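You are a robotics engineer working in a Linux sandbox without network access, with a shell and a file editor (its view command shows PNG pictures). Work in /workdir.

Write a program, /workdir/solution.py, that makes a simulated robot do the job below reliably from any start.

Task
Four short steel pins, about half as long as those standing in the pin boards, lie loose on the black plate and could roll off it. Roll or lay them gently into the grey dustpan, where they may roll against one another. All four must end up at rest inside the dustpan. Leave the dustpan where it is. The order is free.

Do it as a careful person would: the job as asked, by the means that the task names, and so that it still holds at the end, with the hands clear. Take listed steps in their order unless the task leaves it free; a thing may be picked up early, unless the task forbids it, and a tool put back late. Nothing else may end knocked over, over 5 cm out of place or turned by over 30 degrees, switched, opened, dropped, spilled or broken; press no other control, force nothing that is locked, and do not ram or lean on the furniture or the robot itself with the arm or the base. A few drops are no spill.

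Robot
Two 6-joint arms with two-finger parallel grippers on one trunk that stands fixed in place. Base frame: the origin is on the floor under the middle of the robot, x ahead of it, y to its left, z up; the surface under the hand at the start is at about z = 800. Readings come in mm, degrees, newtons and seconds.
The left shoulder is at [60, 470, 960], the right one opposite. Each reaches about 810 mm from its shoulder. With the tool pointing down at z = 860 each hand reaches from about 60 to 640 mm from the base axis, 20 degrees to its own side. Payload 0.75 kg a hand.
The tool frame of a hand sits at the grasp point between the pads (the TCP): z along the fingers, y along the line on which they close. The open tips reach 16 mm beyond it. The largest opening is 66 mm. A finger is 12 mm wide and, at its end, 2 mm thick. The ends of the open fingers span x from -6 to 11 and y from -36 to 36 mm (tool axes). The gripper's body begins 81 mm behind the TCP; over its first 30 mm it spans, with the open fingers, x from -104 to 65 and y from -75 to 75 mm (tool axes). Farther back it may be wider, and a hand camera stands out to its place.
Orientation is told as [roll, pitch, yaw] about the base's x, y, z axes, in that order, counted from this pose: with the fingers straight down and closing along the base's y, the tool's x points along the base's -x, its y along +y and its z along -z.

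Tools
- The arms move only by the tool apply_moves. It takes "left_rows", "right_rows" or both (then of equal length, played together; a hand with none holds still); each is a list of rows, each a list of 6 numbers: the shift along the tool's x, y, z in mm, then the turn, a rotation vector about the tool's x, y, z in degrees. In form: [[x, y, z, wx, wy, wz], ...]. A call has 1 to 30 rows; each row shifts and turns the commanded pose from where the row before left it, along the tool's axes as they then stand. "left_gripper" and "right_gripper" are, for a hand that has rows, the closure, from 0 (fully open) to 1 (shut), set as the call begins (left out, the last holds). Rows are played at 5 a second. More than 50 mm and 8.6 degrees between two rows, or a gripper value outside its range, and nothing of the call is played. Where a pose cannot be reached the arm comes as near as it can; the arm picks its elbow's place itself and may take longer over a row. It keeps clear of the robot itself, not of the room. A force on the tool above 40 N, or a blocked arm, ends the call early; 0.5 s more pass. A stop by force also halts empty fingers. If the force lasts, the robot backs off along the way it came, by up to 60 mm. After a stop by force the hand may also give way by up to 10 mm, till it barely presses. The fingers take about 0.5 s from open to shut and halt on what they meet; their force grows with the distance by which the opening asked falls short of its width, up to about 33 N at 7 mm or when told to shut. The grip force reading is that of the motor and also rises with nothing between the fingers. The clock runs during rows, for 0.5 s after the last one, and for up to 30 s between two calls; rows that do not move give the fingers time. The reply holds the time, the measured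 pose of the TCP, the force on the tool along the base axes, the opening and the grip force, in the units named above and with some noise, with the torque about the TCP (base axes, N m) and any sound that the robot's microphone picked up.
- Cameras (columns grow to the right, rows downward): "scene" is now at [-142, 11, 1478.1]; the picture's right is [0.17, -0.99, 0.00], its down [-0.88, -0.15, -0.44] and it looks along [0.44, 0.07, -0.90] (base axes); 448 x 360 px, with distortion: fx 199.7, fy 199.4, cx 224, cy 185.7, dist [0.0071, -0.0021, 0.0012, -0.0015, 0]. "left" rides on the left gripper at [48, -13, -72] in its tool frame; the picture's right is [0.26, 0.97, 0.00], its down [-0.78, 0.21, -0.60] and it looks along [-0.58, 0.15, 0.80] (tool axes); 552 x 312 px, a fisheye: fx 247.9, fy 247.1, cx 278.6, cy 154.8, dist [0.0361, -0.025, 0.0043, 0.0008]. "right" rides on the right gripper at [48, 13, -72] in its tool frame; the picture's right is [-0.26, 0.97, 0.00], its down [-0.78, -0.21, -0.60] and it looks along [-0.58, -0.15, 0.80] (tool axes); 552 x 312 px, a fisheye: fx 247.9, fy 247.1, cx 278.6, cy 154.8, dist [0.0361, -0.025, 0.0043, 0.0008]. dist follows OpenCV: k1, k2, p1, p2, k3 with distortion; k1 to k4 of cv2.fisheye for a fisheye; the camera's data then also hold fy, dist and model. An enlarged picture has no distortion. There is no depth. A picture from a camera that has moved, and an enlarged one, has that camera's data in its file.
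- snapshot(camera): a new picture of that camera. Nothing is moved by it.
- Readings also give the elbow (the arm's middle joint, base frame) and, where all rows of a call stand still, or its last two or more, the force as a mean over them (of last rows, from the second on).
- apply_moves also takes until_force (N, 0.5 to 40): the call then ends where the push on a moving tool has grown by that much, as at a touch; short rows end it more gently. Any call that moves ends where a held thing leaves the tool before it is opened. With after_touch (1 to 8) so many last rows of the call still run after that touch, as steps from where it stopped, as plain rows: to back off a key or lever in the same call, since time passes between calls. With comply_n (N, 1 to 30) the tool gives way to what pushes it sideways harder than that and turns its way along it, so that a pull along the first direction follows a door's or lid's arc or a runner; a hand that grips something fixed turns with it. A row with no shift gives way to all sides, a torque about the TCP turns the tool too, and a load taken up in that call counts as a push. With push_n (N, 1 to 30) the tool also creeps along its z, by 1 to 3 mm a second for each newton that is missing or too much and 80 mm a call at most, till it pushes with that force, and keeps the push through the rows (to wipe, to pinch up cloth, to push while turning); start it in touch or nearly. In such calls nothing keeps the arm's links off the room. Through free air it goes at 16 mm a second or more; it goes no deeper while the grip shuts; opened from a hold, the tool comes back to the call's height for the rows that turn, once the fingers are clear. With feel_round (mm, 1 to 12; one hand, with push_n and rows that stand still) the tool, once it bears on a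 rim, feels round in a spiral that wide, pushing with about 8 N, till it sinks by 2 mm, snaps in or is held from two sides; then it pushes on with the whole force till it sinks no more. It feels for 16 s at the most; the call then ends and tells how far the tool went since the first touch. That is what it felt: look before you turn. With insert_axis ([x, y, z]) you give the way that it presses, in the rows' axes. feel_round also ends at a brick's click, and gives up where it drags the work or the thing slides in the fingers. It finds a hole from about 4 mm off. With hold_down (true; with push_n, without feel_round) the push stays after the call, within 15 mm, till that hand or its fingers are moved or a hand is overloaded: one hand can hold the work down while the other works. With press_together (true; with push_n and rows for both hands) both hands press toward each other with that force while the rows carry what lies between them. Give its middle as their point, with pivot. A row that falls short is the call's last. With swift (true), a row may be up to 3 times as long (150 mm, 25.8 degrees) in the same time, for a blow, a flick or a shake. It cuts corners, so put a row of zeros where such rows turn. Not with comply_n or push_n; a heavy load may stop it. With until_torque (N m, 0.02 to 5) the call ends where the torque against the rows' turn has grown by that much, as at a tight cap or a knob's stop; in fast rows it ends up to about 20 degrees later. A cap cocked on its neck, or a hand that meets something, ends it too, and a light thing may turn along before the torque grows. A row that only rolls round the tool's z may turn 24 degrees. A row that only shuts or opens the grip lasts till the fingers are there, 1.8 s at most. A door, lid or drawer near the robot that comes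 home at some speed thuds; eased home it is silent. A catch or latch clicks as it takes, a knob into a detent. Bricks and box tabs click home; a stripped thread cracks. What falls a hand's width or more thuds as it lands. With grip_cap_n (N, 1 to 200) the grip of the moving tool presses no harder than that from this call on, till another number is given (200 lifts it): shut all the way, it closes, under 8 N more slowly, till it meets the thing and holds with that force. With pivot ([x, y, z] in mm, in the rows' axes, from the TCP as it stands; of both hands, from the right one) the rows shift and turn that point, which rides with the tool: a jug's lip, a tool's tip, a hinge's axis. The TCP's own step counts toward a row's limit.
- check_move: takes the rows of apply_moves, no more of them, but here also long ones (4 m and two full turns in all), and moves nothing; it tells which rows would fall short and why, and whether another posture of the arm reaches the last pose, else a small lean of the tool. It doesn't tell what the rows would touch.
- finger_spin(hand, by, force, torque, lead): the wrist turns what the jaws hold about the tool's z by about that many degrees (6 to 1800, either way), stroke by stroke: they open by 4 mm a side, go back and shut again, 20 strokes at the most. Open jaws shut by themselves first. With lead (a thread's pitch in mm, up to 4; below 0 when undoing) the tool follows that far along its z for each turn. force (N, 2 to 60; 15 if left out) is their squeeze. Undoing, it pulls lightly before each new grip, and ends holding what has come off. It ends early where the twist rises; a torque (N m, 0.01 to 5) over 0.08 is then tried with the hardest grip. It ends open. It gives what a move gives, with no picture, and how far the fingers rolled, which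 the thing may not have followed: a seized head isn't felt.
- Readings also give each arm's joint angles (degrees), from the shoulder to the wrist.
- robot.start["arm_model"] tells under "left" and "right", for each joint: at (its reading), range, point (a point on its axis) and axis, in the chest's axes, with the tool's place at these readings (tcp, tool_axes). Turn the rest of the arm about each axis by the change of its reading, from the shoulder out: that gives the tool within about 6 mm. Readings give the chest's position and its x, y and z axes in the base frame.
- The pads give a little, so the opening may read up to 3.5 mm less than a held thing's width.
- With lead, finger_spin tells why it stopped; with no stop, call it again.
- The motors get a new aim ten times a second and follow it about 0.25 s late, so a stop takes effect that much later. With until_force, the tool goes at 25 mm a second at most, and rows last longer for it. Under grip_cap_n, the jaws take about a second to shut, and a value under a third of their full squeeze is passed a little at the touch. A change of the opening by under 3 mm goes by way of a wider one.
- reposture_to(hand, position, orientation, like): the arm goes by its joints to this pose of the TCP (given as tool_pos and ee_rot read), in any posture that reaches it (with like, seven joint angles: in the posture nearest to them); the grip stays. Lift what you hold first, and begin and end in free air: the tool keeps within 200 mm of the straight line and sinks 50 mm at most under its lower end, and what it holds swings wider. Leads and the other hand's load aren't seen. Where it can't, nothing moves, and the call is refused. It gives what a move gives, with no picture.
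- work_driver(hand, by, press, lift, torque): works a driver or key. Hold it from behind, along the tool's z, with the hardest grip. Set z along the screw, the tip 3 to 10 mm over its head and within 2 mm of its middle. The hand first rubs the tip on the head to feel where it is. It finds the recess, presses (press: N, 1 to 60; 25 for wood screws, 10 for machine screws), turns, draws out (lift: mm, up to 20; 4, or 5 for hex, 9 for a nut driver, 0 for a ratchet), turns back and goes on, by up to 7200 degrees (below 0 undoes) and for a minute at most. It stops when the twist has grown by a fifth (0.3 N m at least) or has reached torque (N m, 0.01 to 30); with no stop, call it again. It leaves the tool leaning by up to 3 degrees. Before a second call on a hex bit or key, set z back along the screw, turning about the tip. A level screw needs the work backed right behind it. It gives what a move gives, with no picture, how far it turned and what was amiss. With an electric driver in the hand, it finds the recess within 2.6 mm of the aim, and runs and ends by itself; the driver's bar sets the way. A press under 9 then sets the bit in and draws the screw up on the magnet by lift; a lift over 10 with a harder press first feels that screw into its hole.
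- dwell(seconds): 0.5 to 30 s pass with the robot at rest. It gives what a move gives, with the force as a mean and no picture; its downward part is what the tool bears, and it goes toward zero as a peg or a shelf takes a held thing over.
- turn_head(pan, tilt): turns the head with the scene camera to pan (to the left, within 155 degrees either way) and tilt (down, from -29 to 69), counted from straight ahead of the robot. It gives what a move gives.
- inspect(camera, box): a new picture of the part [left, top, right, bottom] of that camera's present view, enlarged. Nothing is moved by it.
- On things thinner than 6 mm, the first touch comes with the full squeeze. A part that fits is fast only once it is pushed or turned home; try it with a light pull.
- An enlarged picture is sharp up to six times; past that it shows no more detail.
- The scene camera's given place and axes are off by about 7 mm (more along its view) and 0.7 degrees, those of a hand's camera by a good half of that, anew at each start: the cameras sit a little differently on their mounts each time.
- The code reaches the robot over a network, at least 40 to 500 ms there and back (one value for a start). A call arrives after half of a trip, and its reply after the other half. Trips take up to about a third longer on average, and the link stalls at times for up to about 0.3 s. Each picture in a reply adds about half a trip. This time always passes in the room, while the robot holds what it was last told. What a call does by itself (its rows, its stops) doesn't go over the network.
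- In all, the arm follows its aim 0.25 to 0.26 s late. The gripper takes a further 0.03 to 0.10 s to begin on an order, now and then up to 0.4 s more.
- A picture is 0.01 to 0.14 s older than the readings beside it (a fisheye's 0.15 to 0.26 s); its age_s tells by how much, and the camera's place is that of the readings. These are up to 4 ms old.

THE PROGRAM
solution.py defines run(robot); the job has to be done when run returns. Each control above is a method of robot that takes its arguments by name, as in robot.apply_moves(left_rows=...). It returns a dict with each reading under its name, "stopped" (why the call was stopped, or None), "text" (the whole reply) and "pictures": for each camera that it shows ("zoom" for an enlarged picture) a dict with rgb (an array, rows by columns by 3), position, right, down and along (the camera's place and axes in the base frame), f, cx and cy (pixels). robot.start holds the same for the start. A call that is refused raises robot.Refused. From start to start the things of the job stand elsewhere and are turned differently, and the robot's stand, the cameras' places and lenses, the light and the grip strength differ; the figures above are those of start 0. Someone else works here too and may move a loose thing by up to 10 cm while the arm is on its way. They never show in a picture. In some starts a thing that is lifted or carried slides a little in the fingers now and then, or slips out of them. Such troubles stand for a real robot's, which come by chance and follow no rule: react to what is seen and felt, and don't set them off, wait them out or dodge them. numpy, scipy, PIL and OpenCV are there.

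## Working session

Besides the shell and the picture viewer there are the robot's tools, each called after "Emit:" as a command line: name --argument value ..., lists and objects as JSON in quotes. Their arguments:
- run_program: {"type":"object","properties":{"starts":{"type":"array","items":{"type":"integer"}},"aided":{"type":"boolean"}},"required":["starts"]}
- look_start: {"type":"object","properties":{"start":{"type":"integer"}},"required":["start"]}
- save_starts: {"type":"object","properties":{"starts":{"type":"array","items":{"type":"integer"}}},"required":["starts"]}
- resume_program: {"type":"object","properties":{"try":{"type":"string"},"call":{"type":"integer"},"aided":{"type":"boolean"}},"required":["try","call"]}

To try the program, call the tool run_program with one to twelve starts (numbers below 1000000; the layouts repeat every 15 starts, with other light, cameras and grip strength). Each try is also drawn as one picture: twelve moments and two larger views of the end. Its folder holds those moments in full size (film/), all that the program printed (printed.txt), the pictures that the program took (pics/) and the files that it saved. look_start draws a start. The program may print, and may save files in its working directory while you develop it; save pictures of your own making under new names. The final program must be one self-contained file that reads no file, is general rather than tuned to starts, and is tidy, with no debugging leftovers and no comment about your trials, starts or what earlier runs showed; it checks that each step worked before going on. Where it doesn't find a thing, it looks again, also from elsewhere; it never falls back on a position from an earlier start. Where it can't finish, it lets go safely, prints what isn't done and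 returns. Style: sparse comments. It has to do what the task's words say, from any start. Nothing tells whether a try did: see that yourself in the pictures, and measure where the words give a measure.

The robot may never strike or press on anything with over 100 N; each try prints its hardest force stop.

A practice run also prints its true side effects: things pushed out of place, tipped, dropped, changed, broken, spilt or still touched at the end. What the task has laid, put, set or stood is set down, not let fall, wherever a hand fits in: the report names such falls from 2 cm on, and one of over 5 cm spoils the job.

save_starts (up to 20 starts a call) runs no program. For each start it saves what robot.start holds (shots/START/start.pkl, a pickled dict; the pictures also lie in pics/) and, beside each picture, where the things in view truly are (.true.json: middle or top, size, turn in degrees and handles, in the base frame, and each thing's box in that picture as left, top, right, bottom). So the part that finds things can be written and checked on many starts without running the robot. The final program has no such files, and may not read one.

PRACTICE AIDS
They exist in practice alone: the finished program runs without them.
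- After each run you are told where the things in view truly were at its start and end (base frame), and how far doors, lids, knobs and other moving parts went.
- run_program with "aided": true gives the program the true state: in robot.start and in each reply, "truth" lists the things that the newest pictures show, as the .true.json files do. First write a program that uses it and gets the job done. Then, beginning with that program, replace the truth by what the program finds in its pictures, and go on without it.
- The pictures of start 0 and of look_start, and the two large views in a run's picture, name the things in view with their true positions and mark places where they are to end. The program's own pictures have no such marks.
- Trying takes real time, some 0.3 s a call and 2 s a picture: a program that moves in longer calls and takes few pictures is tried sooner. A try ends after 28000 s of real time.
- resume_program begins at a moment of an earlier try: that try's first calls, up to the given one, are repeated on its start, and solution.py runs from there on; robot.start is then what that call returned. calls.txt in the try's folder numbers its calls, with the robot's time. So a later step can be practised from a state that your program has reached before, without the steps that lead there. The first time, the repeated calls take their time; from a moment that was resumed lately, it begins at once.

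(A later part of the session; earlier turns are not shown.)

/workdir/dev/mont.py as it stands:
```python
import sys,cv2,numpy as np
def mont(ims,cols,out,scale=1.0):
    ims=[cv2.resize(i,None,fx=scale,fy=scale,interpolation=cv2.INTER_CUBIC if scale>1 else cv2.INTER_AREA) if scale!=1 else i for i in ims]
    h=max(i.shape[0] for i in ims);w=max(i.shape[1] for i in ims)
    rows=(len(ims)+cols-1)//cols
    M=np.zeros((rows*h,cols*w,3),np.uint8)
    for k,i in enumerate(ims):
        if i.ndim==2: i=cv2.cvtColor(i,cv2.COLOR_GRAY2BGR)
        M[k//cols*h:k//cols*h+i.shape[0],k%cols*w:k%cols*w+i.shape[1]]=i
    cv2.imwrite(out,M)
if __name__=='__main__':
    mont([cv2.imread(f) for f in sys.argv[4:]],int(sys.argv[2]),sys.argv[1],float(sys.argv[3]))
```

View /workdir/dev/m1.png

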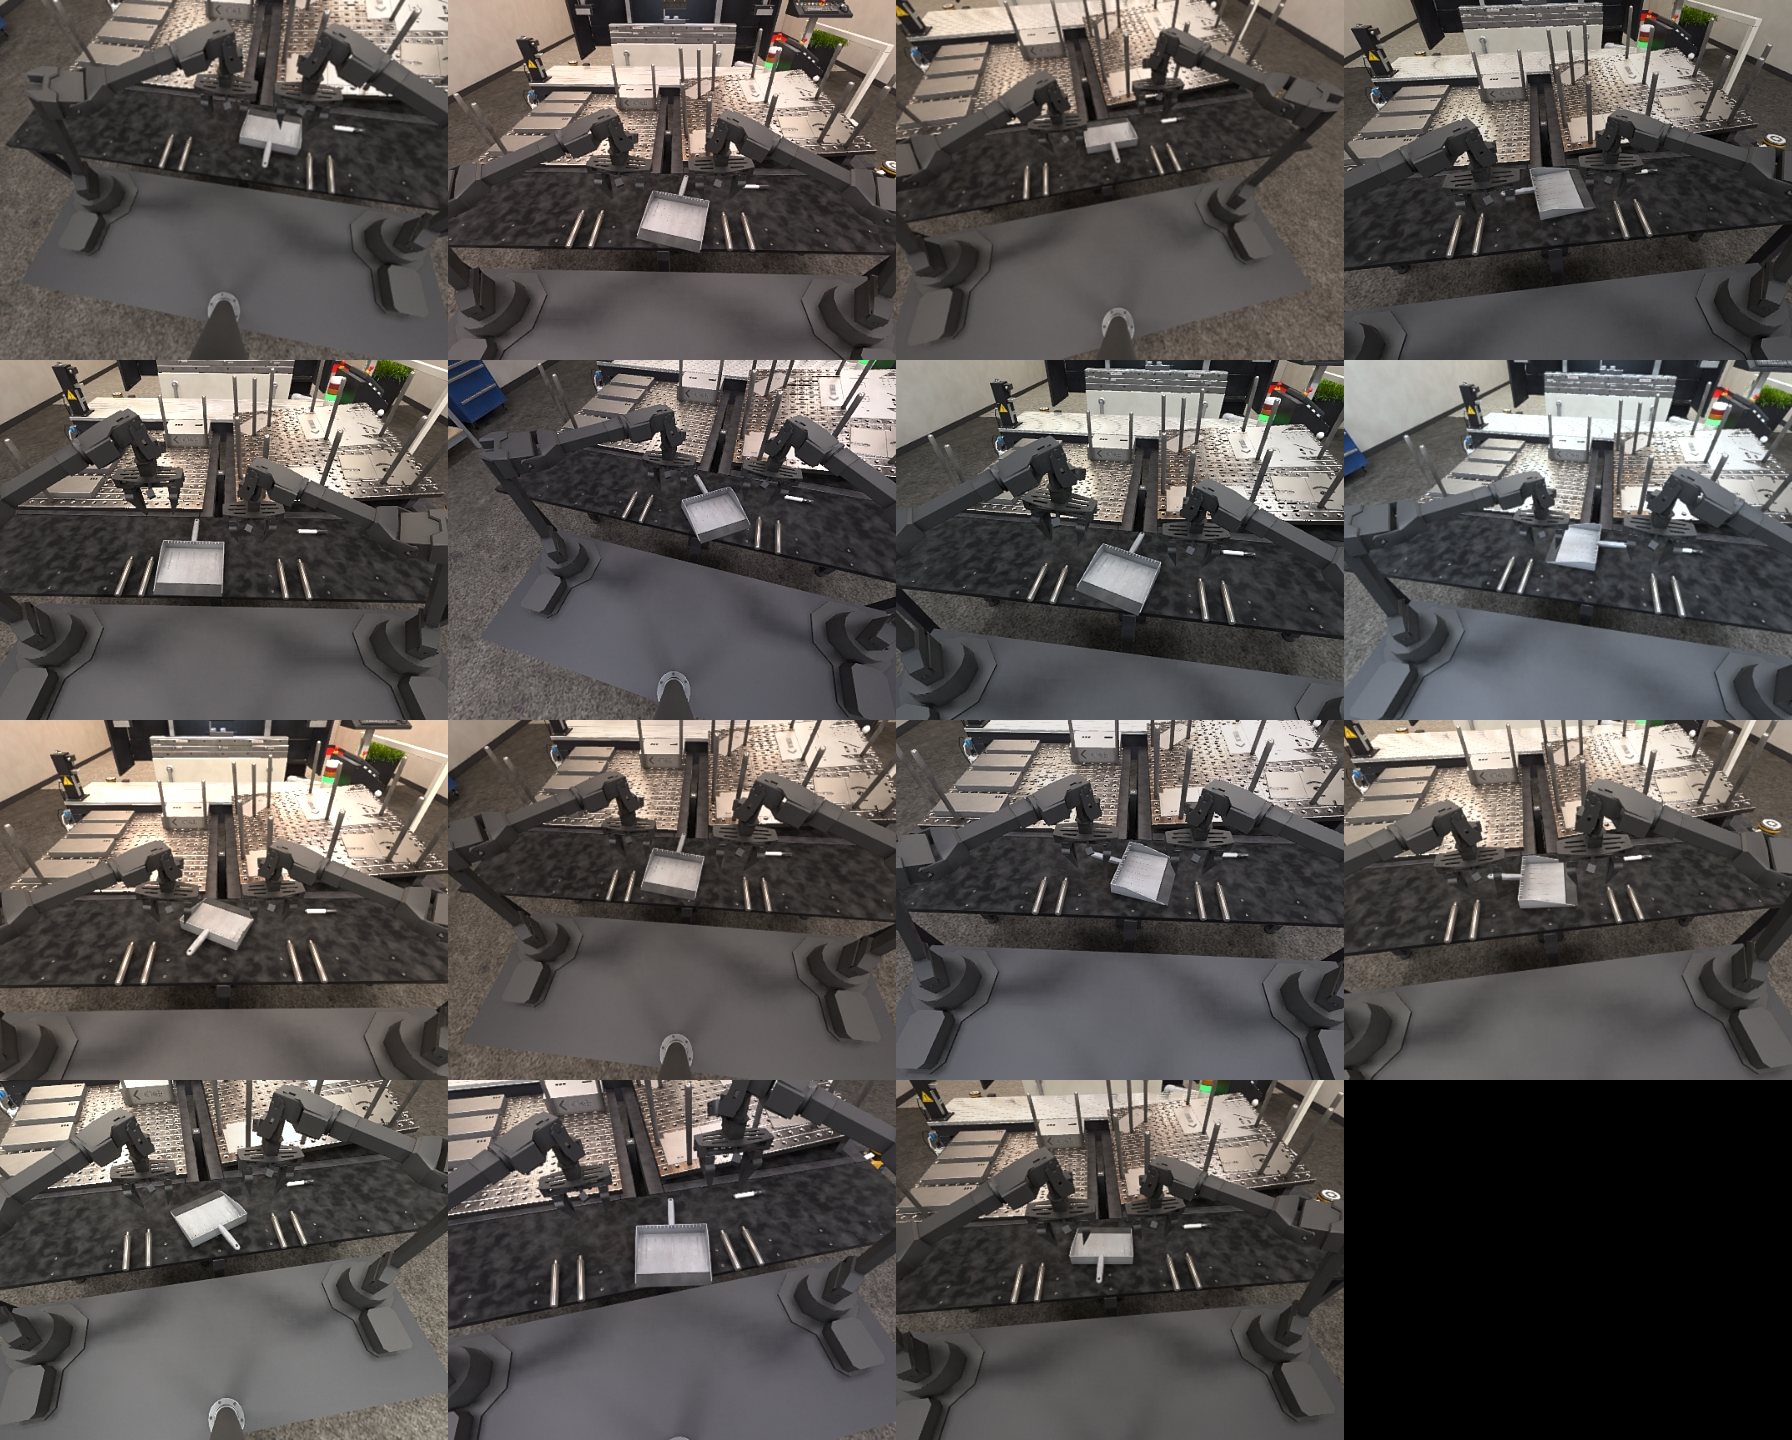

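View /workdir/dev/m2.png

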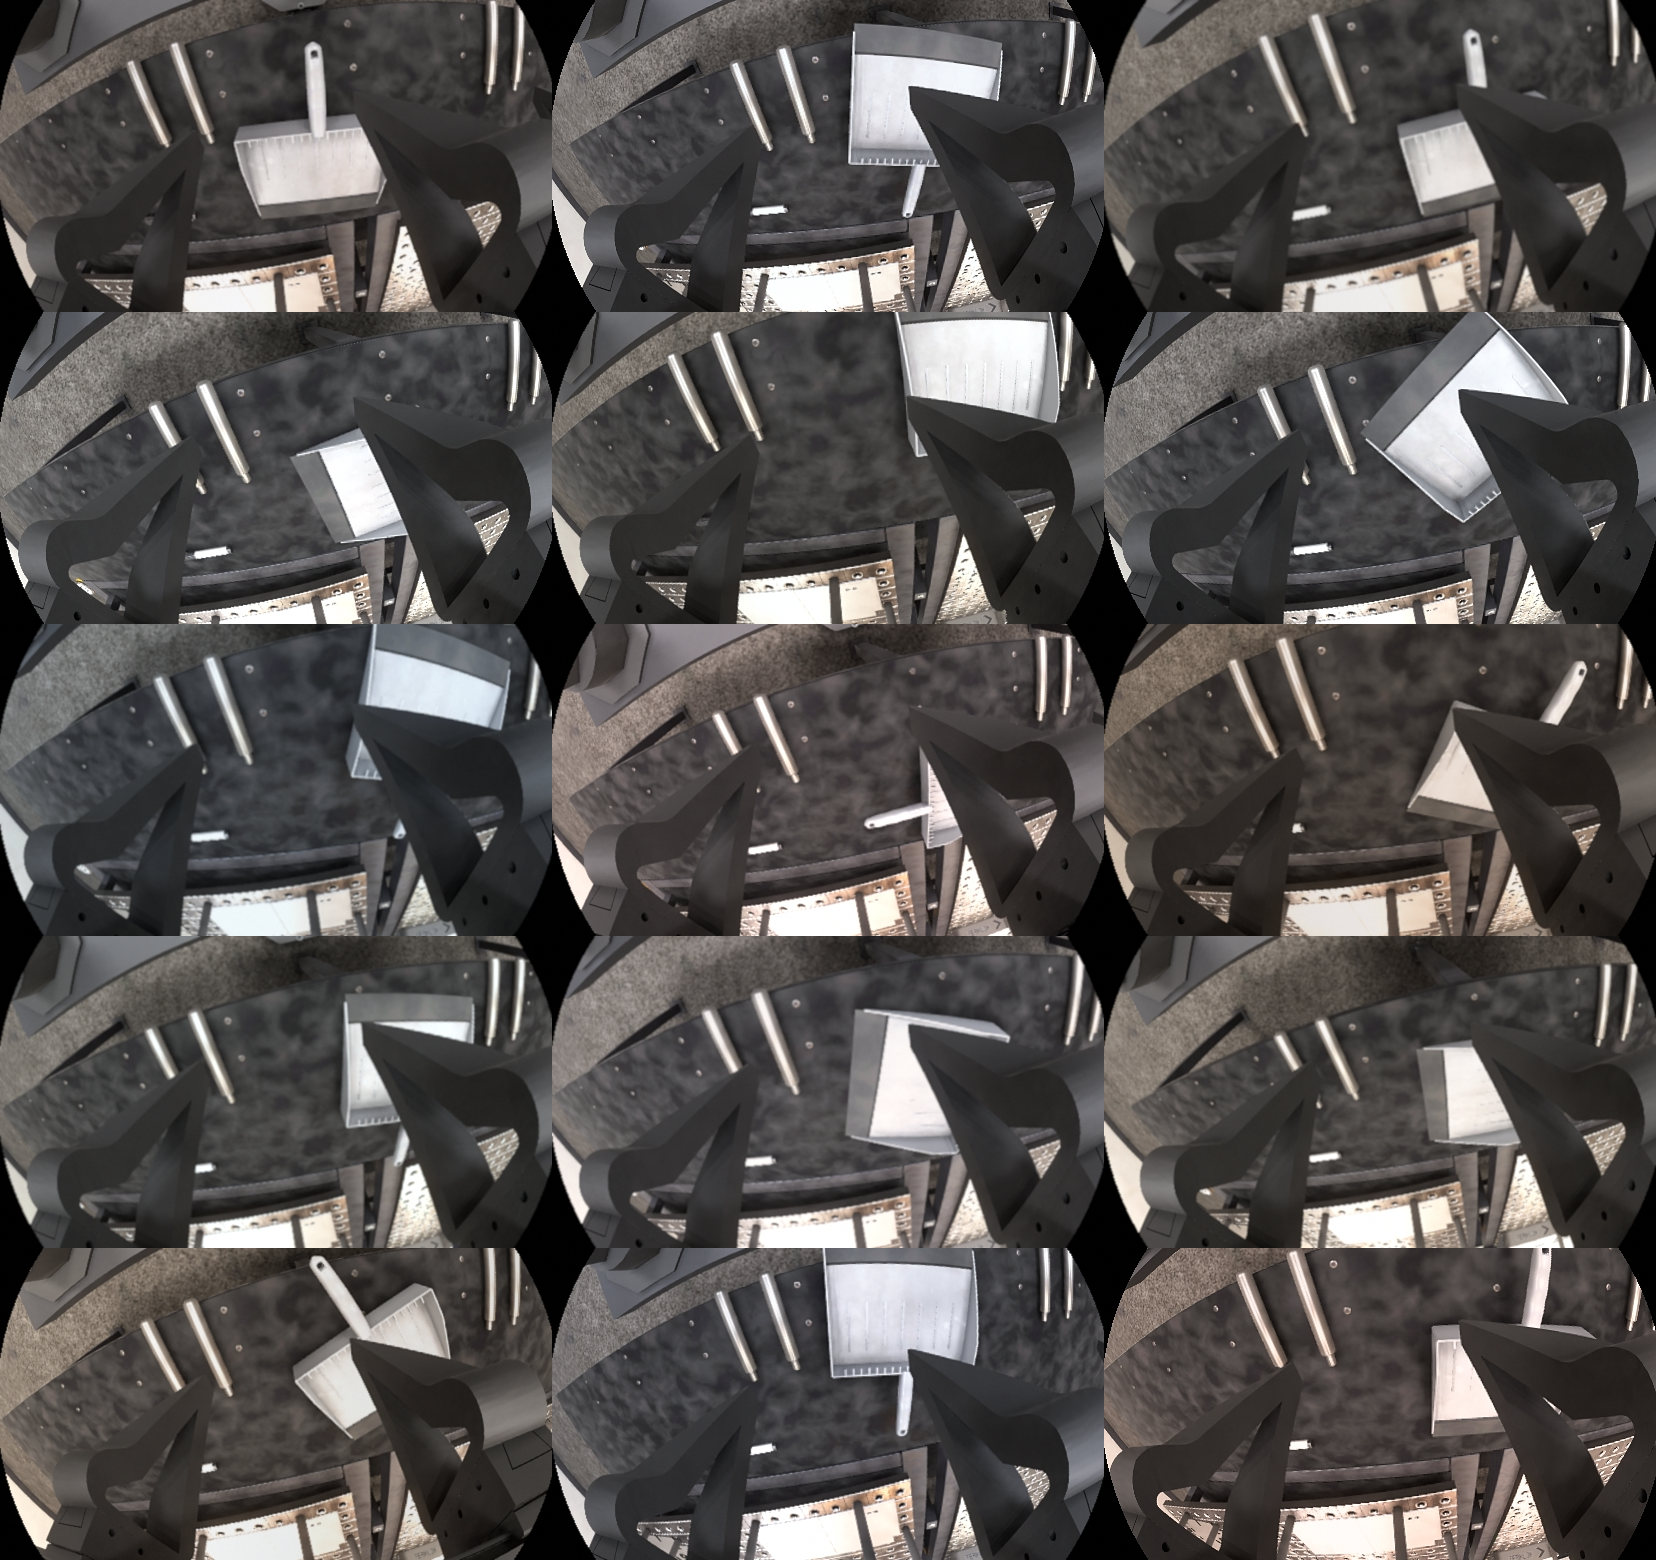

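```bash
cd /workdir; cat > dev/base.py <<'E'
import numpy as np, cv2, pickle, time
from scipy.spatial.transform import Rotation as Rot
R0=np.diag([-1.,1.,-1.])
def rot_of(rpy): return Rot.from_euler('xyz',rpy,degrees=True).as_matrix()@R0
def rpy_of(R): return Rot.from_matrix(R@R0).as_euler('xyz',degrees=True)
def rv(v): return Rot.from_rotvec(np.radians(v)).as_matrix()
class Bot:
    def __init__(s,robot):
        s.r=robot; s.last=robot.start; s.log=[('start',None,robot.start)]
        s.cmd={h:(np.array(s.last[h+'_tool_pos'],float),rot_of(s.last[h+'_ee_rot'])) for h in('left','right')}
    def call(s,name,**k):
        t=time.time()
        s.last=getattr(s.r,name)(**k); s.log.append((name,{h:s.cmd[h] for h in s.cmd},s.last)); return s.last
    def rows(s,h,p,R,step=30,astep=7,n=None):
        p0,Ra=s.cmd[h]; p=np.array(p,float)
        w=Rot.from_matrix(Ra.T@R).as_rotvec(degrees=True)
        n=n or max(1,int(np.ceil(max(np.linalg.norm(p-p0)/step,np.linalg.norm(w)/astep))))
        out=[];Rc=Ra
        for i in range(n):
            out.append([*map(float,Rc.T@(p-p0)/n),*map(float,w/n)]); Rc=Rc@rv(w/n)
        s.cmd[h]=(p,R); return out
    def move(s,h,p,R,grip=None,step=30,astep=7,still=0,n=None,**k):
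        rows=s.rows(h,p,R,step,astep,n)+[[0]*6]*still
        if grip is not None: k[h+'_gripper']=grip
        k[h+'_rows']=rows
        r=s.call('apply_moves',**k); s.show(h); return r
    def show(s,h):
        r=s.last
        print(f"{len(s.log)-1} t={r['time']:.1f} {h} cmd",s.cmd[h][0].round(1),rpy_of(s.cmd[h][1]).round(1),'got',r[h+'_tool_pos'],r[h+'_ee_rot'],'F',r[h+'_wrist_force'],'T',r[h+'_ft_torque'],'w',r[h+'_grip_width'],r[h+'_grasp_force'],'q',r[h+'_joint angles'],r['stopped'])
    def save(s): pickle.dump(s.log,open('log.pkl','wb'))
E
cat > dev/e1.py <<'E'
def run(robot):
    b=Bot(robot)
    r=b.call('turn_head',pan=0,tilt=50); print(r['text'],list(r['pictures']))
    r=b.move('left',[200,330,1080],rot_of([0,0,0])); print(r['text'],list(r['pictures']))
    r=b.move('right',[200,-330,1080],rot_of([0,0,0]))
    r=b.call('inspect',camera='scene',box=[170,130,280,240]); print(r['text'],{k:{a:(v if a!='rgb' else v.shape) for a,v in p.items()} for k,p in r['pictures'].items()})
    r=b.call('inspect',camera='scene',box=[100,130,350,240]); print({k:{a:(v if a!='rgb' else v.shape) for a,v in p.items()} for k,p in r['pictures'].items()})
    r=b.move('right',[340,-50,960],rot_of([0,0,0]))
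    r=b.move('right',[280,-30,880],rot_of([0,-10,0]))
    r=b.call('inspect',camera='right',box=[100,0,450,250]); print({k:{a:(v if a!='rgb' else v.shape) for a,v in p.items()} for k,p in r['pictures'].items()})
    r=b.move('right',[380,-60,930],rot_of([0,0,70]))
    r=b.move('right',[400,-60,880],rot_of([0,-10,77]))
    r=b.move('right',[355,-200,900],rot_of([0,0,0]))
    r=b.move('right',[355,-200,850],rot_of([0,0,0]))
    r=b.move('right',[355,-200,850],rot_of([0,0,0]),still=3)
    print(r['text'])
    r=b.move('right',[355,-200,950],rot_of([0,0,0]),grip=1)
    print(r.get('truth'))
    b.save()
E
cat dev/base.py dev/e1.py > solution.py
```

```text
(no output)
```

Emit:
run_program --starts '[1]' --aided true

```text
start 1: the program ran to its end; ended at 21 s after 14 calls; force stops 0; side effects: none; picture: runs/003_start1/film.png
truly, at the start (base frame, mm): short locating pin middle [356.0, 300.0, 811.0], turned -90.0 degrees; dustpan top [420.0, -5.0, 805.0], turned 167.0 degrees; short locating pin middle [355.0, -200.0, 811.0], turned -90.0 degrees; short locating pin middle [356.0, 380.0, 811.0], turned -90.0 degrees; short locating pin middle [355.0, -280.0, 811.0], turned -90.0 degrees; dustpan middle [457.0, -13.0, 832.0], turned 167.0 degrees
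truly, at the end (base frame, mm): short locating pin middle [356.0, 300.0, 811.0], turned -90.0 degrees; dustpan top [420.0, -5.0, 805.0], turned 167.0 degrees; short locating pin middle [355.0, -200.0, 811.0], turned -90.0 degrees; short locating pin middle [356.0, 380.0, 811.0], turned -90.0 degrees; short locating pin middle [355.0, -280.0, 811.0], turned -90.0 degrees; dustpan middle [457.0, -13.0, 832.0], turned 167.0 degrees; marker pen middle [600.0, -370.0, 809.0], turned -90.0 degrees; locating pin middle [743.0, -147.0, 1010.0], turned -90.0 degrees; locating pin middle [745.0, -400.0, 1029.0], turned -90.0 degrees
0.] [0. 0. 0.] got [356.9, -198.6, 857.3] [1.0, -0.5, 0.3] F [3.2, 2.2, 6.1] T [-0.24, 0.22, 0.02] w 66.1 0.1 q [42.2, 18.3, 0.0, 106.0, 0.5, 54.6, 41.6] None
time: 19.1
left_tool_pos: [201.3, 331.3, 1079.7]
left_ee_rot: [-0.1, 0.3, 0.2]
left_wrist_force: [3.8, -3.7, 1.1]
left_mean force: [3.67, -4.46, 1.3]
left_ft_torque: [-0.07, -0.13, 0.03]
left_grip_width: 65.9
left_grasp_force: 0.0
left_joint angles: [44.2, -30.3, 0.0, 114.5, 0.3, 95.9, 44.4]
left_elbow: [-13.0, 541.1, 1251.6]
right_tool_pos: [356.9, -198.6, 857.3]
right_ee_rot: [1.0, -0.5, 0.3]
right_wrist_force: [3.2, 2.2, 6.1]
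right_mean force: [2.96, 2.6, 5.92]
right_ft_torque: [-0.24, 0.22, 0.02]
right_grip_width: 66.1
right_grasp_force: 0.1
right_joint angles: [42.2, 18.3, 0.0, 106.0, 0.5, 54.6, 41.6]
right_elbow: [170.7, -370.0, 1227.7]
right joints allow a turn about the tool's z of: [130.0, -210.0]
chest position: [-0.0, 0.1, 960.0]
chest axes: [[1.0, 0.0, 0.0], [0.0, 1.0, 0.0], [0.0, 0.0, 1.0]]
head pan, tilt: [0.1, 49.9]
14 t=20.5 right cmd [ 355. -200.  950.] [0. 0. 0.] got [352.5, -201.9, 939.0] [-0.9, 1.6, 0.2] F [-1.9, -2.4, -8.8] T [0.2, -0.17, 0.03] w 0.1 25.5 q [42.3, 12.1, 0.0, 97.8, 0.5, 71.9, 41.9] None
[{'name': 'short locating pin', 'centre': [356.0, 300.0, 811.0], 'size': [22.0, 22.0, 169.0], 'yaw': -90.0, 'tilt': 90, 'foot_top_z': [800.0, 822.0]}, {'name': 'dustpan', 'top': [420.0, -5.0, 805.0], 'size': [143.0, 202.0], 'yaw': 167.0}, {'name': 'short locating pin', 'centre': [355.0, -200.0, 811.0], 'size': [22.0, 22.0, 169.0], 'yaw': -90.0, 'tilt': 90, 'foot_top_z': [800.0, 822.0]}, {'name': 'short locating pin', 'centre': [356.0, 380.0, 811.0], 'size': [22.0, 22.0, 169.0], 'yaw': -90.0, 'tilt': 90, 'foot_top_z': [800.0, 822.0]}, {'name': 'short locating pin', 'centre': [355.0, -280.0, 811.0], 'size': [22.0, 22.0, 169.0], 'yaw': -90.0, 'tilt': 90, 'foot_top_z': [800.0, 822.0]}, {'name': 'dustpan', 'centre': [457.0, -13.0, 832.0], 'size': [343.0, 245.0, 64.0], 'yaw': 167.0, 'tilt': 0, 'foot_top_z': [800.0, 864.0], 'handles': [[573.0, -41.0, 849.0]]}, {'name': 'marker pen', 'centre': [600.0, -370.0, 809.0], 'size': [135.0, 20.0, 18.0], 'yaw': -90.0, 'tilt': 0, 'foot_top_z': [800.0, 818.0]}, {'name': 'locating pin', 'centre': [743.0, -147.0, 1010.0], 'size': [22.0, 22.0, 319.0], 'yaw': -90.0, 'tilt': 10, 'foot_top_z': [850.0, 1170.0]}, {'name': 'locating pin', 'centre': [745.0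, -400.0, 1029.0], 'size': [22.0, 22.0, 319.0], 'yaw': -90.0, 'tilt': 10, 'foot_top_z': [870.0, 1189.0]}]
```

```bash
cd /workdir/runs/003_start1; ls . pics film; cat calls.txt; grep -v '^left_\|^right_\|^chest' printed.txt | cut -c1-700
```

```text
.:
calls.txt
film
film.png
log.pkl
pics
printed.txt
solution.py

film:
00_0s.png
01_0s.png
02_5s.png
03_5s.png
04_5s.png
05_13s.png
06_13s.png
07_19s.png
08_19s.png
09_19s.png
10_21s.png
11_21s.png

pics:
000_left.json
000_left.png
000_right.json
000_right.png
000_scene.json
000_scene.png
005_zoom.json
005_zoom.png
006_zoom.json
006_zoom.png
009_zoom.json
009_zoom.png
1 1.1 s turn_head
2 3.3 s apply_moves
3 5.5 s apply_moves
4 5.5 s inspect
5 5.6 s inspect
6 8.6 s apply_moves
7 10.0 s apply_moves
8 10.0 s inspect
9 12.9 s apply_moves
10 13.8 s apply_moves
11 16.8 s apply_moves
12 17.8 s apply_moves
13 19.1 s apply_moves
14 20.5 s apply_moves
time: 1.1
head pan, tilt: [0.1, 49.9] []
2 t=3.3 left cmd [ 200.  330. 1080.] [0. 0. 0.] got [203.0, 328.8, 1081.0] [-0.3, 0.0, 0.1] F [6.6, -7.3, 5.3] T [-0.29, -0.41, 0.01] w 65.9 0.0 q [44.4, -29.9, 0.0, 114.0, 0.2, 95.8, 44.5] None
time: 3.3
left joints allow a turn about the tool's z of: [220.0, -130.0]
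head pan, tilt: [0.1, 49.9] []
3 t=5.5 right cmd [ 200. -330. 1080.] [0. 0. 0.] got [201.6, -328.5, 1082.0] [0.5, -0.3, 0.2] F [5.6, 7.5, 6.4] T [0.15, -0.26, -0.06] w 66.1 0.1 q [44.8, -30.3, 0.0, 114.1, 0.2, 95.7, 44.6] None
3.25 times; it has an f, cx and cy of its own {'zoom': {'position': array([-1.246e+02,  1.000e-01,  1.496e+03]), 'right': array([ 9.e-04, -1.e+00,  0.e+00]), 'down': array([-7.651e-01, -7.000e-04, -6.439e-01]), 'along': array([ 6.439e-01,  6.000e-04, -7.651e-01]), 'f': 694.2, 'cx': 220.5, 'cy': 181.7, 'age_s': 0.043, 'rgb': (358, 448, 3)}}
{'zoom': {'position': array([-1.246e+02,  1.000e-01,  1.496e+03]), 'right': array([ 9.e-04, -1.e+00,  0.e+00]), 'down': array([-7.651e-01, -7.000e-04, -6.439e-01]), 'along': array([ 6.439e-01,  6.000e-04, -7.651e-01]), 'f': 383.1, 'cx': 221.5, 'cy': 180.5, 'age_s': 0.033, 'rgb': (358, 448, 3)}}
6 t=8.6 right cmd [340. -50. 960.] [0. 0. 0.] got [341.4, -52.8, 962.9] [0.1, 0.1, -0.1] F [-11.8, -18.7, -5.9] T [0.26, -0.05, 0.03] w 66.1 0.1 q [55.9, 30.7, 0.0, 64.1, 0.2, 85.2, 56.0] None
7 t=10.0 right cmd [280. -30. 880.] [  0. -10.   0.] got [282.4, -30.5, 871.9] [-0.9, -9.3, 0.0] F [6.5, 16.0, 0.1] T [-0.21, 0.17, -0.06] w 66.1 0.0 q [66.7, 31.0, 0.0, 82.1, -9.8, 64.4, 70.8] None
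{'zoom': {'position': array([222.5, -16.7, 934. ]), 'right': array([0.2534, 0.967 , 0.0257]), 'down': array([ 0.6675, -0.194 ,  0.7189]), 'along': array([ 0.7002, -0.165 , -0.6946]), 'f': 275.5, 'cx': 284.4, 'cy': 331.9, 'age_s': 0.18, 'rgb': (552, 552, 3)}}
9 t=12.9 right cmd [380. -60. 930.] [ 0.  0. 70.] got [379.0, -62.0, 931.8] [0.0, -0.1, 69.9] F [-15.4, -18.6, -4.3] T [0.17, -0.22, -0.01] w 66.1 0.1 q [52.0, 34.8, 0.0, 62.9, 0.0, 82.1, -17.9] None
10 t=13.8 right cmd [400. -60. 880.] [  0. -10.  77.] got [400.2, -60.4, 877.0] [0.4, -9.3, 76.9] F [10.5, 11.3, 1.1] T [-0.18, 0.09, 0.02] w 66.1 0.1 q [48.5, 35.0, 0.0, 73.9, 5.3, 63.3, -30.6] None
11 t=16.8 right cmd [ 355. -200.  900.] [0. 0. 0.] got [355.3, -198.5, 894.3] [-0.2, 0.8, 0.6] F [11.4, 11.9, -1.5] T [-0.07, 0.03, 0.0] w 66.1 0.1 q [42.4, 15.5, 0.0, 102.1, 0.5, 63.1, 41.5] None
12 t=17.8 right cmd [ 355. -200.  850.] [0. 0. 0.] got [356.9, -198.8, 858.6] [1.0, -0.6, 0.3] F [2.5, 2.9, 4.6] T [-0.21, 0.13, 0.04] w 66.1 0.1 q [42.2, 18.2, 0.0, 105.9, 0.5, 54.9, 41.6] None
13 t=19.1 right cmd [ 355. -200.  850.] [0. 0. 0.] got [356.9, -198.6, 857.3] [1.0, -0.5, 0.3] F [3.2, 2.2, 6.1] T [-0.24, 0.22, 0.02] w 66.1 0.1 q [42.2, 18.3, 0.0, 106.0, 0.5, 54.6, 41.6] None
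time: 19.1
right joints allow a turn about the tool's z of: [130.0, -210.0]
head pan, tilt: [0.1, 49.9]
14 t=20.5 right cmd [ 355. -200.  950.] [0. 0. 0.] got [352.5, -201.9, 939.0] [-0.9, 1.6, 0.2] F [-1.9, -2.4, -8.8] T [0.2, -0.17, 0.03] w 0.1 25.5 q [42.3, 12.1, 0.0, 97.8, 0.5, 71.9, 41.9] None
[{'name': 'short locating pin', 'centre': [356.0, 300.0, 811.0], 'size': [22.0, 22.0, 169.0], 'yaw': -90.0, 'tilt': 90, 'foot_top_z': [800.0, 822.0]}, {'name': 'dustpan', 'top': [420.0, -5.0, 805.0], 'size': [143.0, 202.0], 'yaw': 167.0}, {'name': 'short locating pin', 'centre': [355.0, -200.0, 811.0], 'size': [22.0, 22.0, 169.0], 'yaw': -90.0, 'tilt': 90, 'foot_top_z': [800.0, 822.0]}, {'name': 'short locating pin', 'centre': [356.0, 380.0, 811.0], 'size': [22.0, 22.0, 169.0], 'yaw': -90.0, 'tilt': 90, 'foot_top_z': [800.0, 822.0]}, {'name': 'short locating pin', 'centre': [355.0, -280.0, 811.0], 'size': [22.0, 22.0, 169.0], 'yaw': -90.0, 'tilt': 90, 'foot_top_z': [800.0, 822.0]}, {'name': 
```

View /workdir/runs/003_start1/film.png

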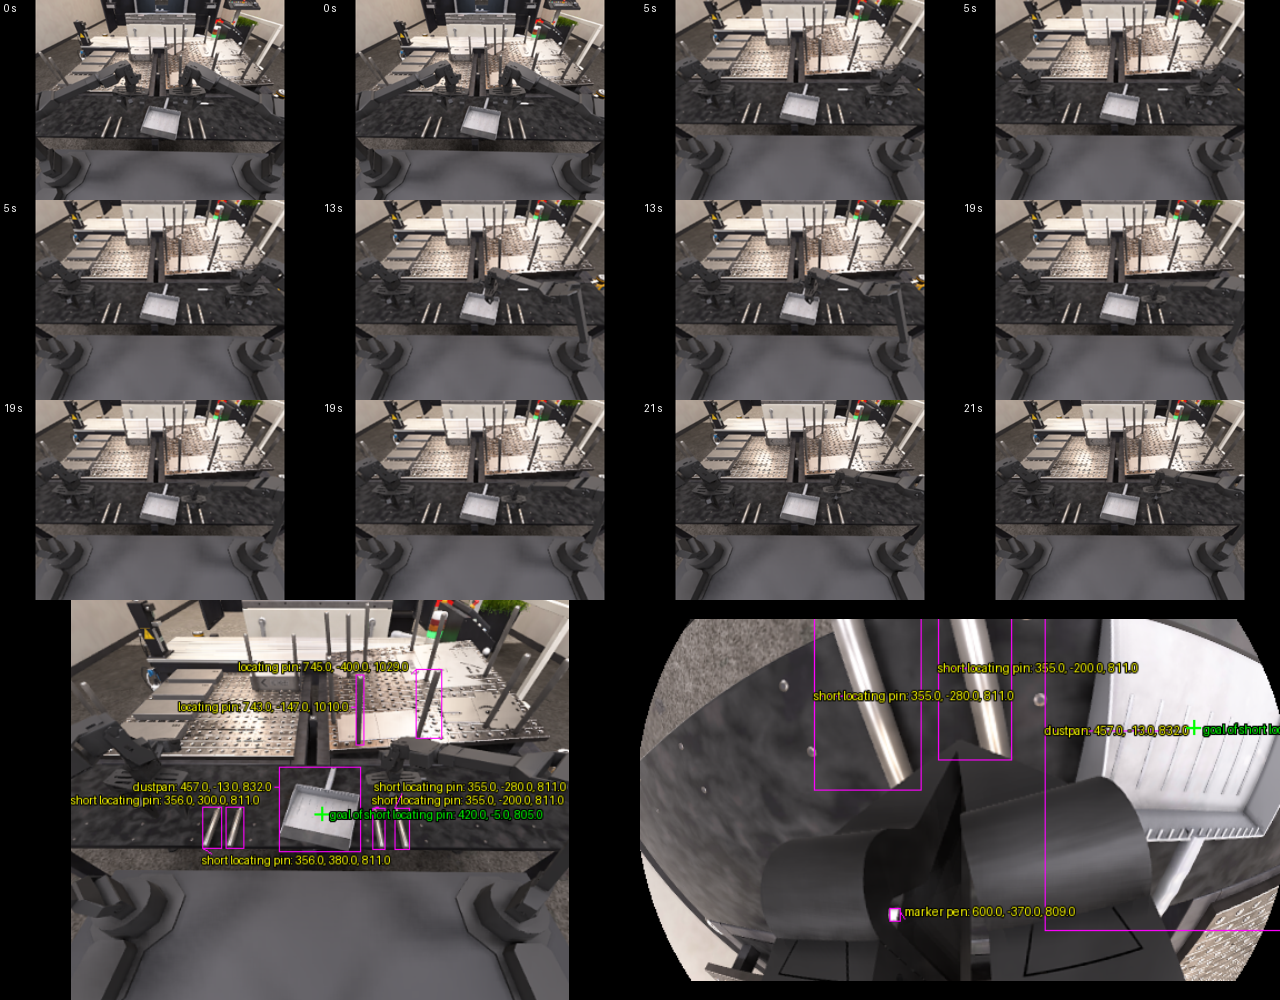

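```bash
cd /workdir/runs/003_start1; python3 ../../dev/mont.py ../../dev/m1.png 3 1.3 pics/005_zoom.png pics/006_zoom.png pics/009_zoom.png; cat pics/009_zoom.json; head -30 printed.txt | tail -5; grep -n -i "enlarg" printed.txt | cut -c1-300
```

```text
{"position": [222.5, -16.7, 934.0], "right": [0.2534, 0.967, 0.0257], "down": [0.6675, -0.194, 0.7189], "along": [0.7002, -0.165, -0.6946], "f": 275.5, "cx": 284.4, "cy": 331.9, "age_s": 0.18}left_ft_torque: [-0.29, -0.41, 0.01]
left_grip_width: 65.9
left_grasp_force: 0.0
left_joint angles: [44.4, -29.9, 0.0, 114.0, 0.2, 95.8, 44.5]
left_elbow: [-10.3, 539.6, 1251.0]
```

View /workdir/dev/m1.png

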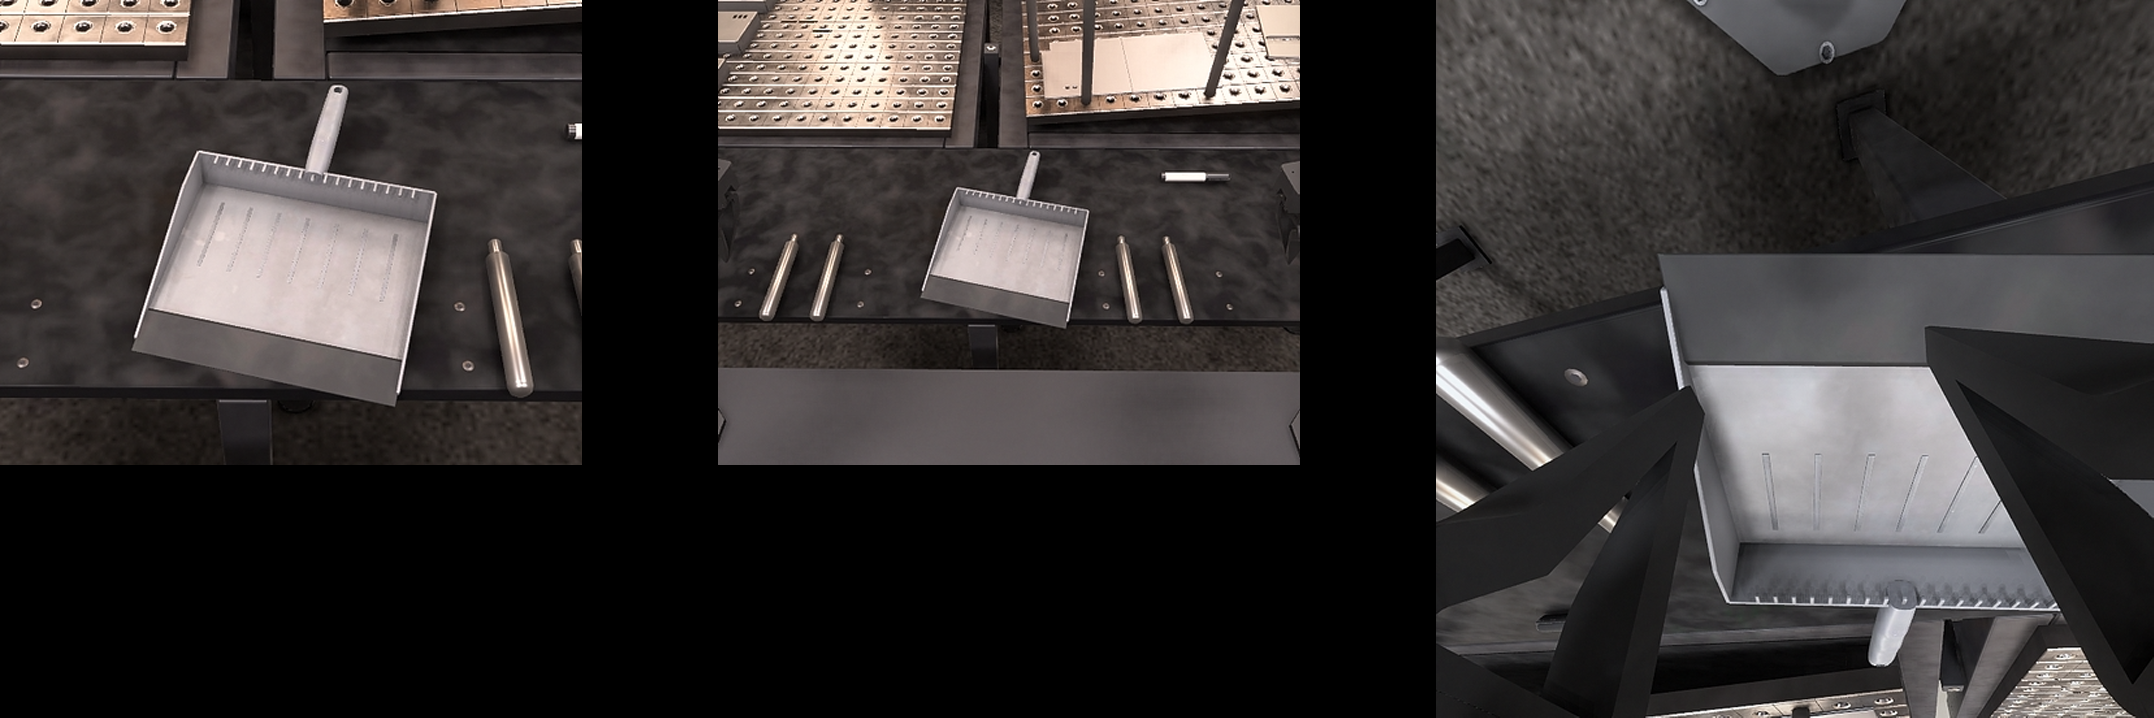

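```bash
cd /workdir; cat > dev/e2.py <<'E'
def pins(b):
    return [(t['centre'],t['yaw'],t['tilt']) for t in b.last.get('truth',[]) if t['name'].startswith('short')]+[(t['centre'],t['yaw']) for t in b.last.get('truth',[]) if t['name']=='dustpan' and 'centre' in t]
def run(robot):
    b=Bot(robot)
    b.call('turn_head',pan=0,tilt=50)
    b.move('left',[200,330,1080],rot_of([0,0,0]))
    h='right'
    D=rot_of([0,0,0])
    b.move(h,[349,-200,900],D)
    b.call('snapshot',camera=h)
    b.move(h,[349,-200,840],D,step=15)
    b.call('snapshot',camera=h)
    for z in (830,820,815,810,805,800,795):
        b.move(h,[349,-200,z],D,step=5,still=2)
        if z in(815,795): b.call('snapshot',camera=h)
    b.call('inspect',camera='scene',box=[245,180,315,250])
    b.move(h,[349,-200,812],D,step=5,still=2)
    b.move(h,[349,-200,812],D,still=4,grip=1); print(pins(b))
    b.call('snapshot',camera=h)
    b.move(h,[349,-200,860],D,step=10,still=2); print(pins(b))
    b.call('snapshot',camera=h)
    b.call('inspect',camera='scene',box=[245,170,315,240])
    b.move(h,[349,-200,920],D,step=15,still=2); print(pins(b))
    D=rot_of([0,0,77])
    u=np.array([np.cos(np.radians(167)),np.sin(np.radians(167))])
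    c=np.array([420,-5])-30*u
    b.move(h,[*c,920],D,step=20,still=2); print(pins(b))
    b.call('snapshot',camera=h)
    b.call('inspect',camera='scene',box=[170,140,280,240])
    for z in (860,840,830,825,820,815,810):
        b.move(h,[*c,z],D,step=8,still=2); print(pins(b))
    b.call('snapshot',camera=h)
    b.call('inspect',camera='scene',box=[170,140,280,240])
    b.move(h,[*c,810],D,still=4,grip=0.58); print(pins(b))
    b.call('snapshot',camera=h)
    b.move(h,[*c,810],D,still=4,grip=0.3); print(pins(b))
    b.call('dwell',seconds=2); print(pins(b))
    b.move(h,[*c,900],D,step=10); print(pins(b))
    b.call('snapshot',camera=h)
    b.call('dwell',seconds=5); print(pins(b))
    # nudge the pin backward
    c2=c+30*u
    b.move(h,[*c2,900],D,grip=1); 
    b.move(h,[*c2,815],D,step=10,still=2); print(pins(b))
    b.move(h,[*(c+8*u),815],D,step=4); print(pins(b))
    for i in range(12):
        b.call('dwell',seconds=0.5); print(b.last['time'],pins(b))
    b.move(h,[*(c+8*u),900],D,step=10); print(pins(b))
    b.call('snapshot',camera=h)
    b.save()
E
cat dev/base.py dev/e2.py > solution.py
```

```text
(no output)
```

Emit:
run_program --starts '[1]' --aided true

```text
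start 1: the program ran to its end; ended at 72 s after 59 calls; force stops 0; side effects: none; picture: runs/004_start1/film.png
truly, at the start (base frame, mm): short locating pin middle [356.0, 300.0, 811.0], turned -90.0 degrees; dustpan top [420.0, -5.0, 805.0], turned 167.0 degrees; short locating pin middle [355.0, -200.0, 811.0], turned -90.0 degrees; short locating pin middle [356.0, 380.0, 811.0], turned -90.0 degrees; short locating pin middle [355.0, -280.0, 811.0], turned -90.0 degrees; dustpan middle [457.0, -13.0, 832.0], turned 167.0 degrees
truly, at the end (base frame, mm): short locating pin middle [356.0, 300.0, 811.0], turned -90.0 degrees; dustpan top [428.0, -5.0, 805.0], turned 167.0 degrees; short locating pin middle [370.0, -254.0, 811.0], turned 87.0 degrees; short locating pin middle [356.0, 380.0, 811.0], turned -90.0 degrees; short locating pin middle [355.0, -280.0, 811.0], turned -90.0 degrees; dustpan middle [465.0, -13.0, 832.0], turned 167.0 degrees; locating pin middle [743.0, -147.0, 1010.0], turned -90.0 degrees; marker pen middle [600.0, -370.0, 809.0], turned -90.0 degrees
0), ([356.0, 380.0, 811.0], -90.0, 90), ([355.0, -280.0, 811.0], -90.0, 90), ([465.0, -13.0, 832.0], 167.0)]
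59.3 [([356.0, 300.0, 811.0], -90.0, 90), ([370.0, -254.0, 811.0], 87.0, 90), ([356.0, 380.0, 811.0], -90.0, 90), ([355.0, -280.0, 811.0], -90.0, 90), ([465.0, -13.0, 832.0], 167.0)]
60.4 [([356.0, 300.0, 811.0], -90.0, 90), ([370.0, -254.0, 811.0], 87.0, 90), ([356.0, 380.0, 811.0], -90.0, 90), ([355.0, -280.0, 811.0], -90.0, 90), ([465.0, -13.0, 832.0], 167.0)]
61.5 [([356.0, 300.0, 811.0], -90.0, 90), ([370.0, -254.0, 811.0], 87.0, 90), ([356.0, 380.0, 811.0], -90.0, 90), ([355.0, -280.0, 811.0], -90.0, 90), ([465.0, -13.0, 832.0], 167.0)]
62.5 [([356.0, 300.0, 811.0], -90.0, 90), ([370.0, -254.0, 811.0], 87.0, 90), ([356.0, 380.0, 811.0], -90.0, 90), ([355.0, -280.0, 811.0], -90.0, 90), ([465.0, -13.0, 832.0], 167.0)]
63.6 [([356.0, 300.0, 811.0], -90.0, 90), ([370.0, -254.0, 811.0], 87.0, 90), ([356.0, 380.0, 811.0], -90.0, 90), ([355.0, -280.0, 811.0], -90.0, 90), ([465.0, -13.0, 832.0], 167.0)]
64.6 [([356.0, 300.0, 811.0], -90.0, 90), ([370.0, -254.0, 811.0], 87.0, 90), ([356.0, 380.0, 811.0], -90.0, 90), ([355.0, -280.0, 811.0], -90.0, 90), ([465.0, -13.0, 832.0], 167.0)]
65.7 [([356.0, 300.0, 811.0], -90.0, 90), ([370.0, -254.0, 811.0], 87.0, 90), ([356.0, 380.0, 811.0], -90.0, 90), ([355.0, -280.0, 811.0], -90.0, 90), ([465.0, -13.0, 832.0], 167.0)]
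66.8 [([356.0, 300.0, 811.0], -90.0, 90), ([370.0, -254.0, 811.0], 87.0, 90), ([356.0, 380.0, 811.0], -90.0, 90), ([355.0, -280.0, 811.0], -90.0, 90), ([465.0, -13.0, 832.0], 167.0)]
67.8 [([356.0, 300.0, 811.0], -90.0, 90), ([370.0, -254.0, 811.0], 87.0, 90), ([356.0, 380.0, 811.0], -90.0, 90), ([355.0, -280.0, 811.0], -90.0, 90), ([465.0, -13.0, 832.0], 167.0)]
68.9 [([356.0, 300.0, 811.0], -90.0, 90), ([370.0, -254.0, 811.0], 87.0, 90), ([356.0, 380.0, 811.0], -90.0, 90), ([355.0, -280.0, 811.0], -90.0, 90), ([465.0, -13.0, 832.0], 167.0)]
70.0 [([356.0, 300.0, 811.0], -90.0, 90), ([370.0, -254.0, 811.0], 87.0, 90), ([356.0, 380.0, 811.0], -90.0, 90), ([355.0, -280.0, 811.0], -90.0, 90), ([465.0, -13.0, 832.0], 167.0)]
58 t=72.3 right cmd [441.4  -9.9 900. ] [ 0.  0. 77.] got [429.9, -27.4, 883.2] [0.9, 1.6, 70.6] F [-9.2, -8.8, -6.4] T [0.24, -0.1, -0.02] w 0.0 25.4 q [50.0, 56.8, 0.0, 31.7, 0.2, 93.4, -20.6] None
[([356.0, 300.0, 811.0], -90.0, 90), ([370.0, -254.0, 811.0], 87.0, 90), ([356.0, 380.0, 811.0], -90.0, 90), ([355.0, -280.0, 811.0], -90.0, 90), ([465.0, -13.0, 832.0], 167.0)]
```

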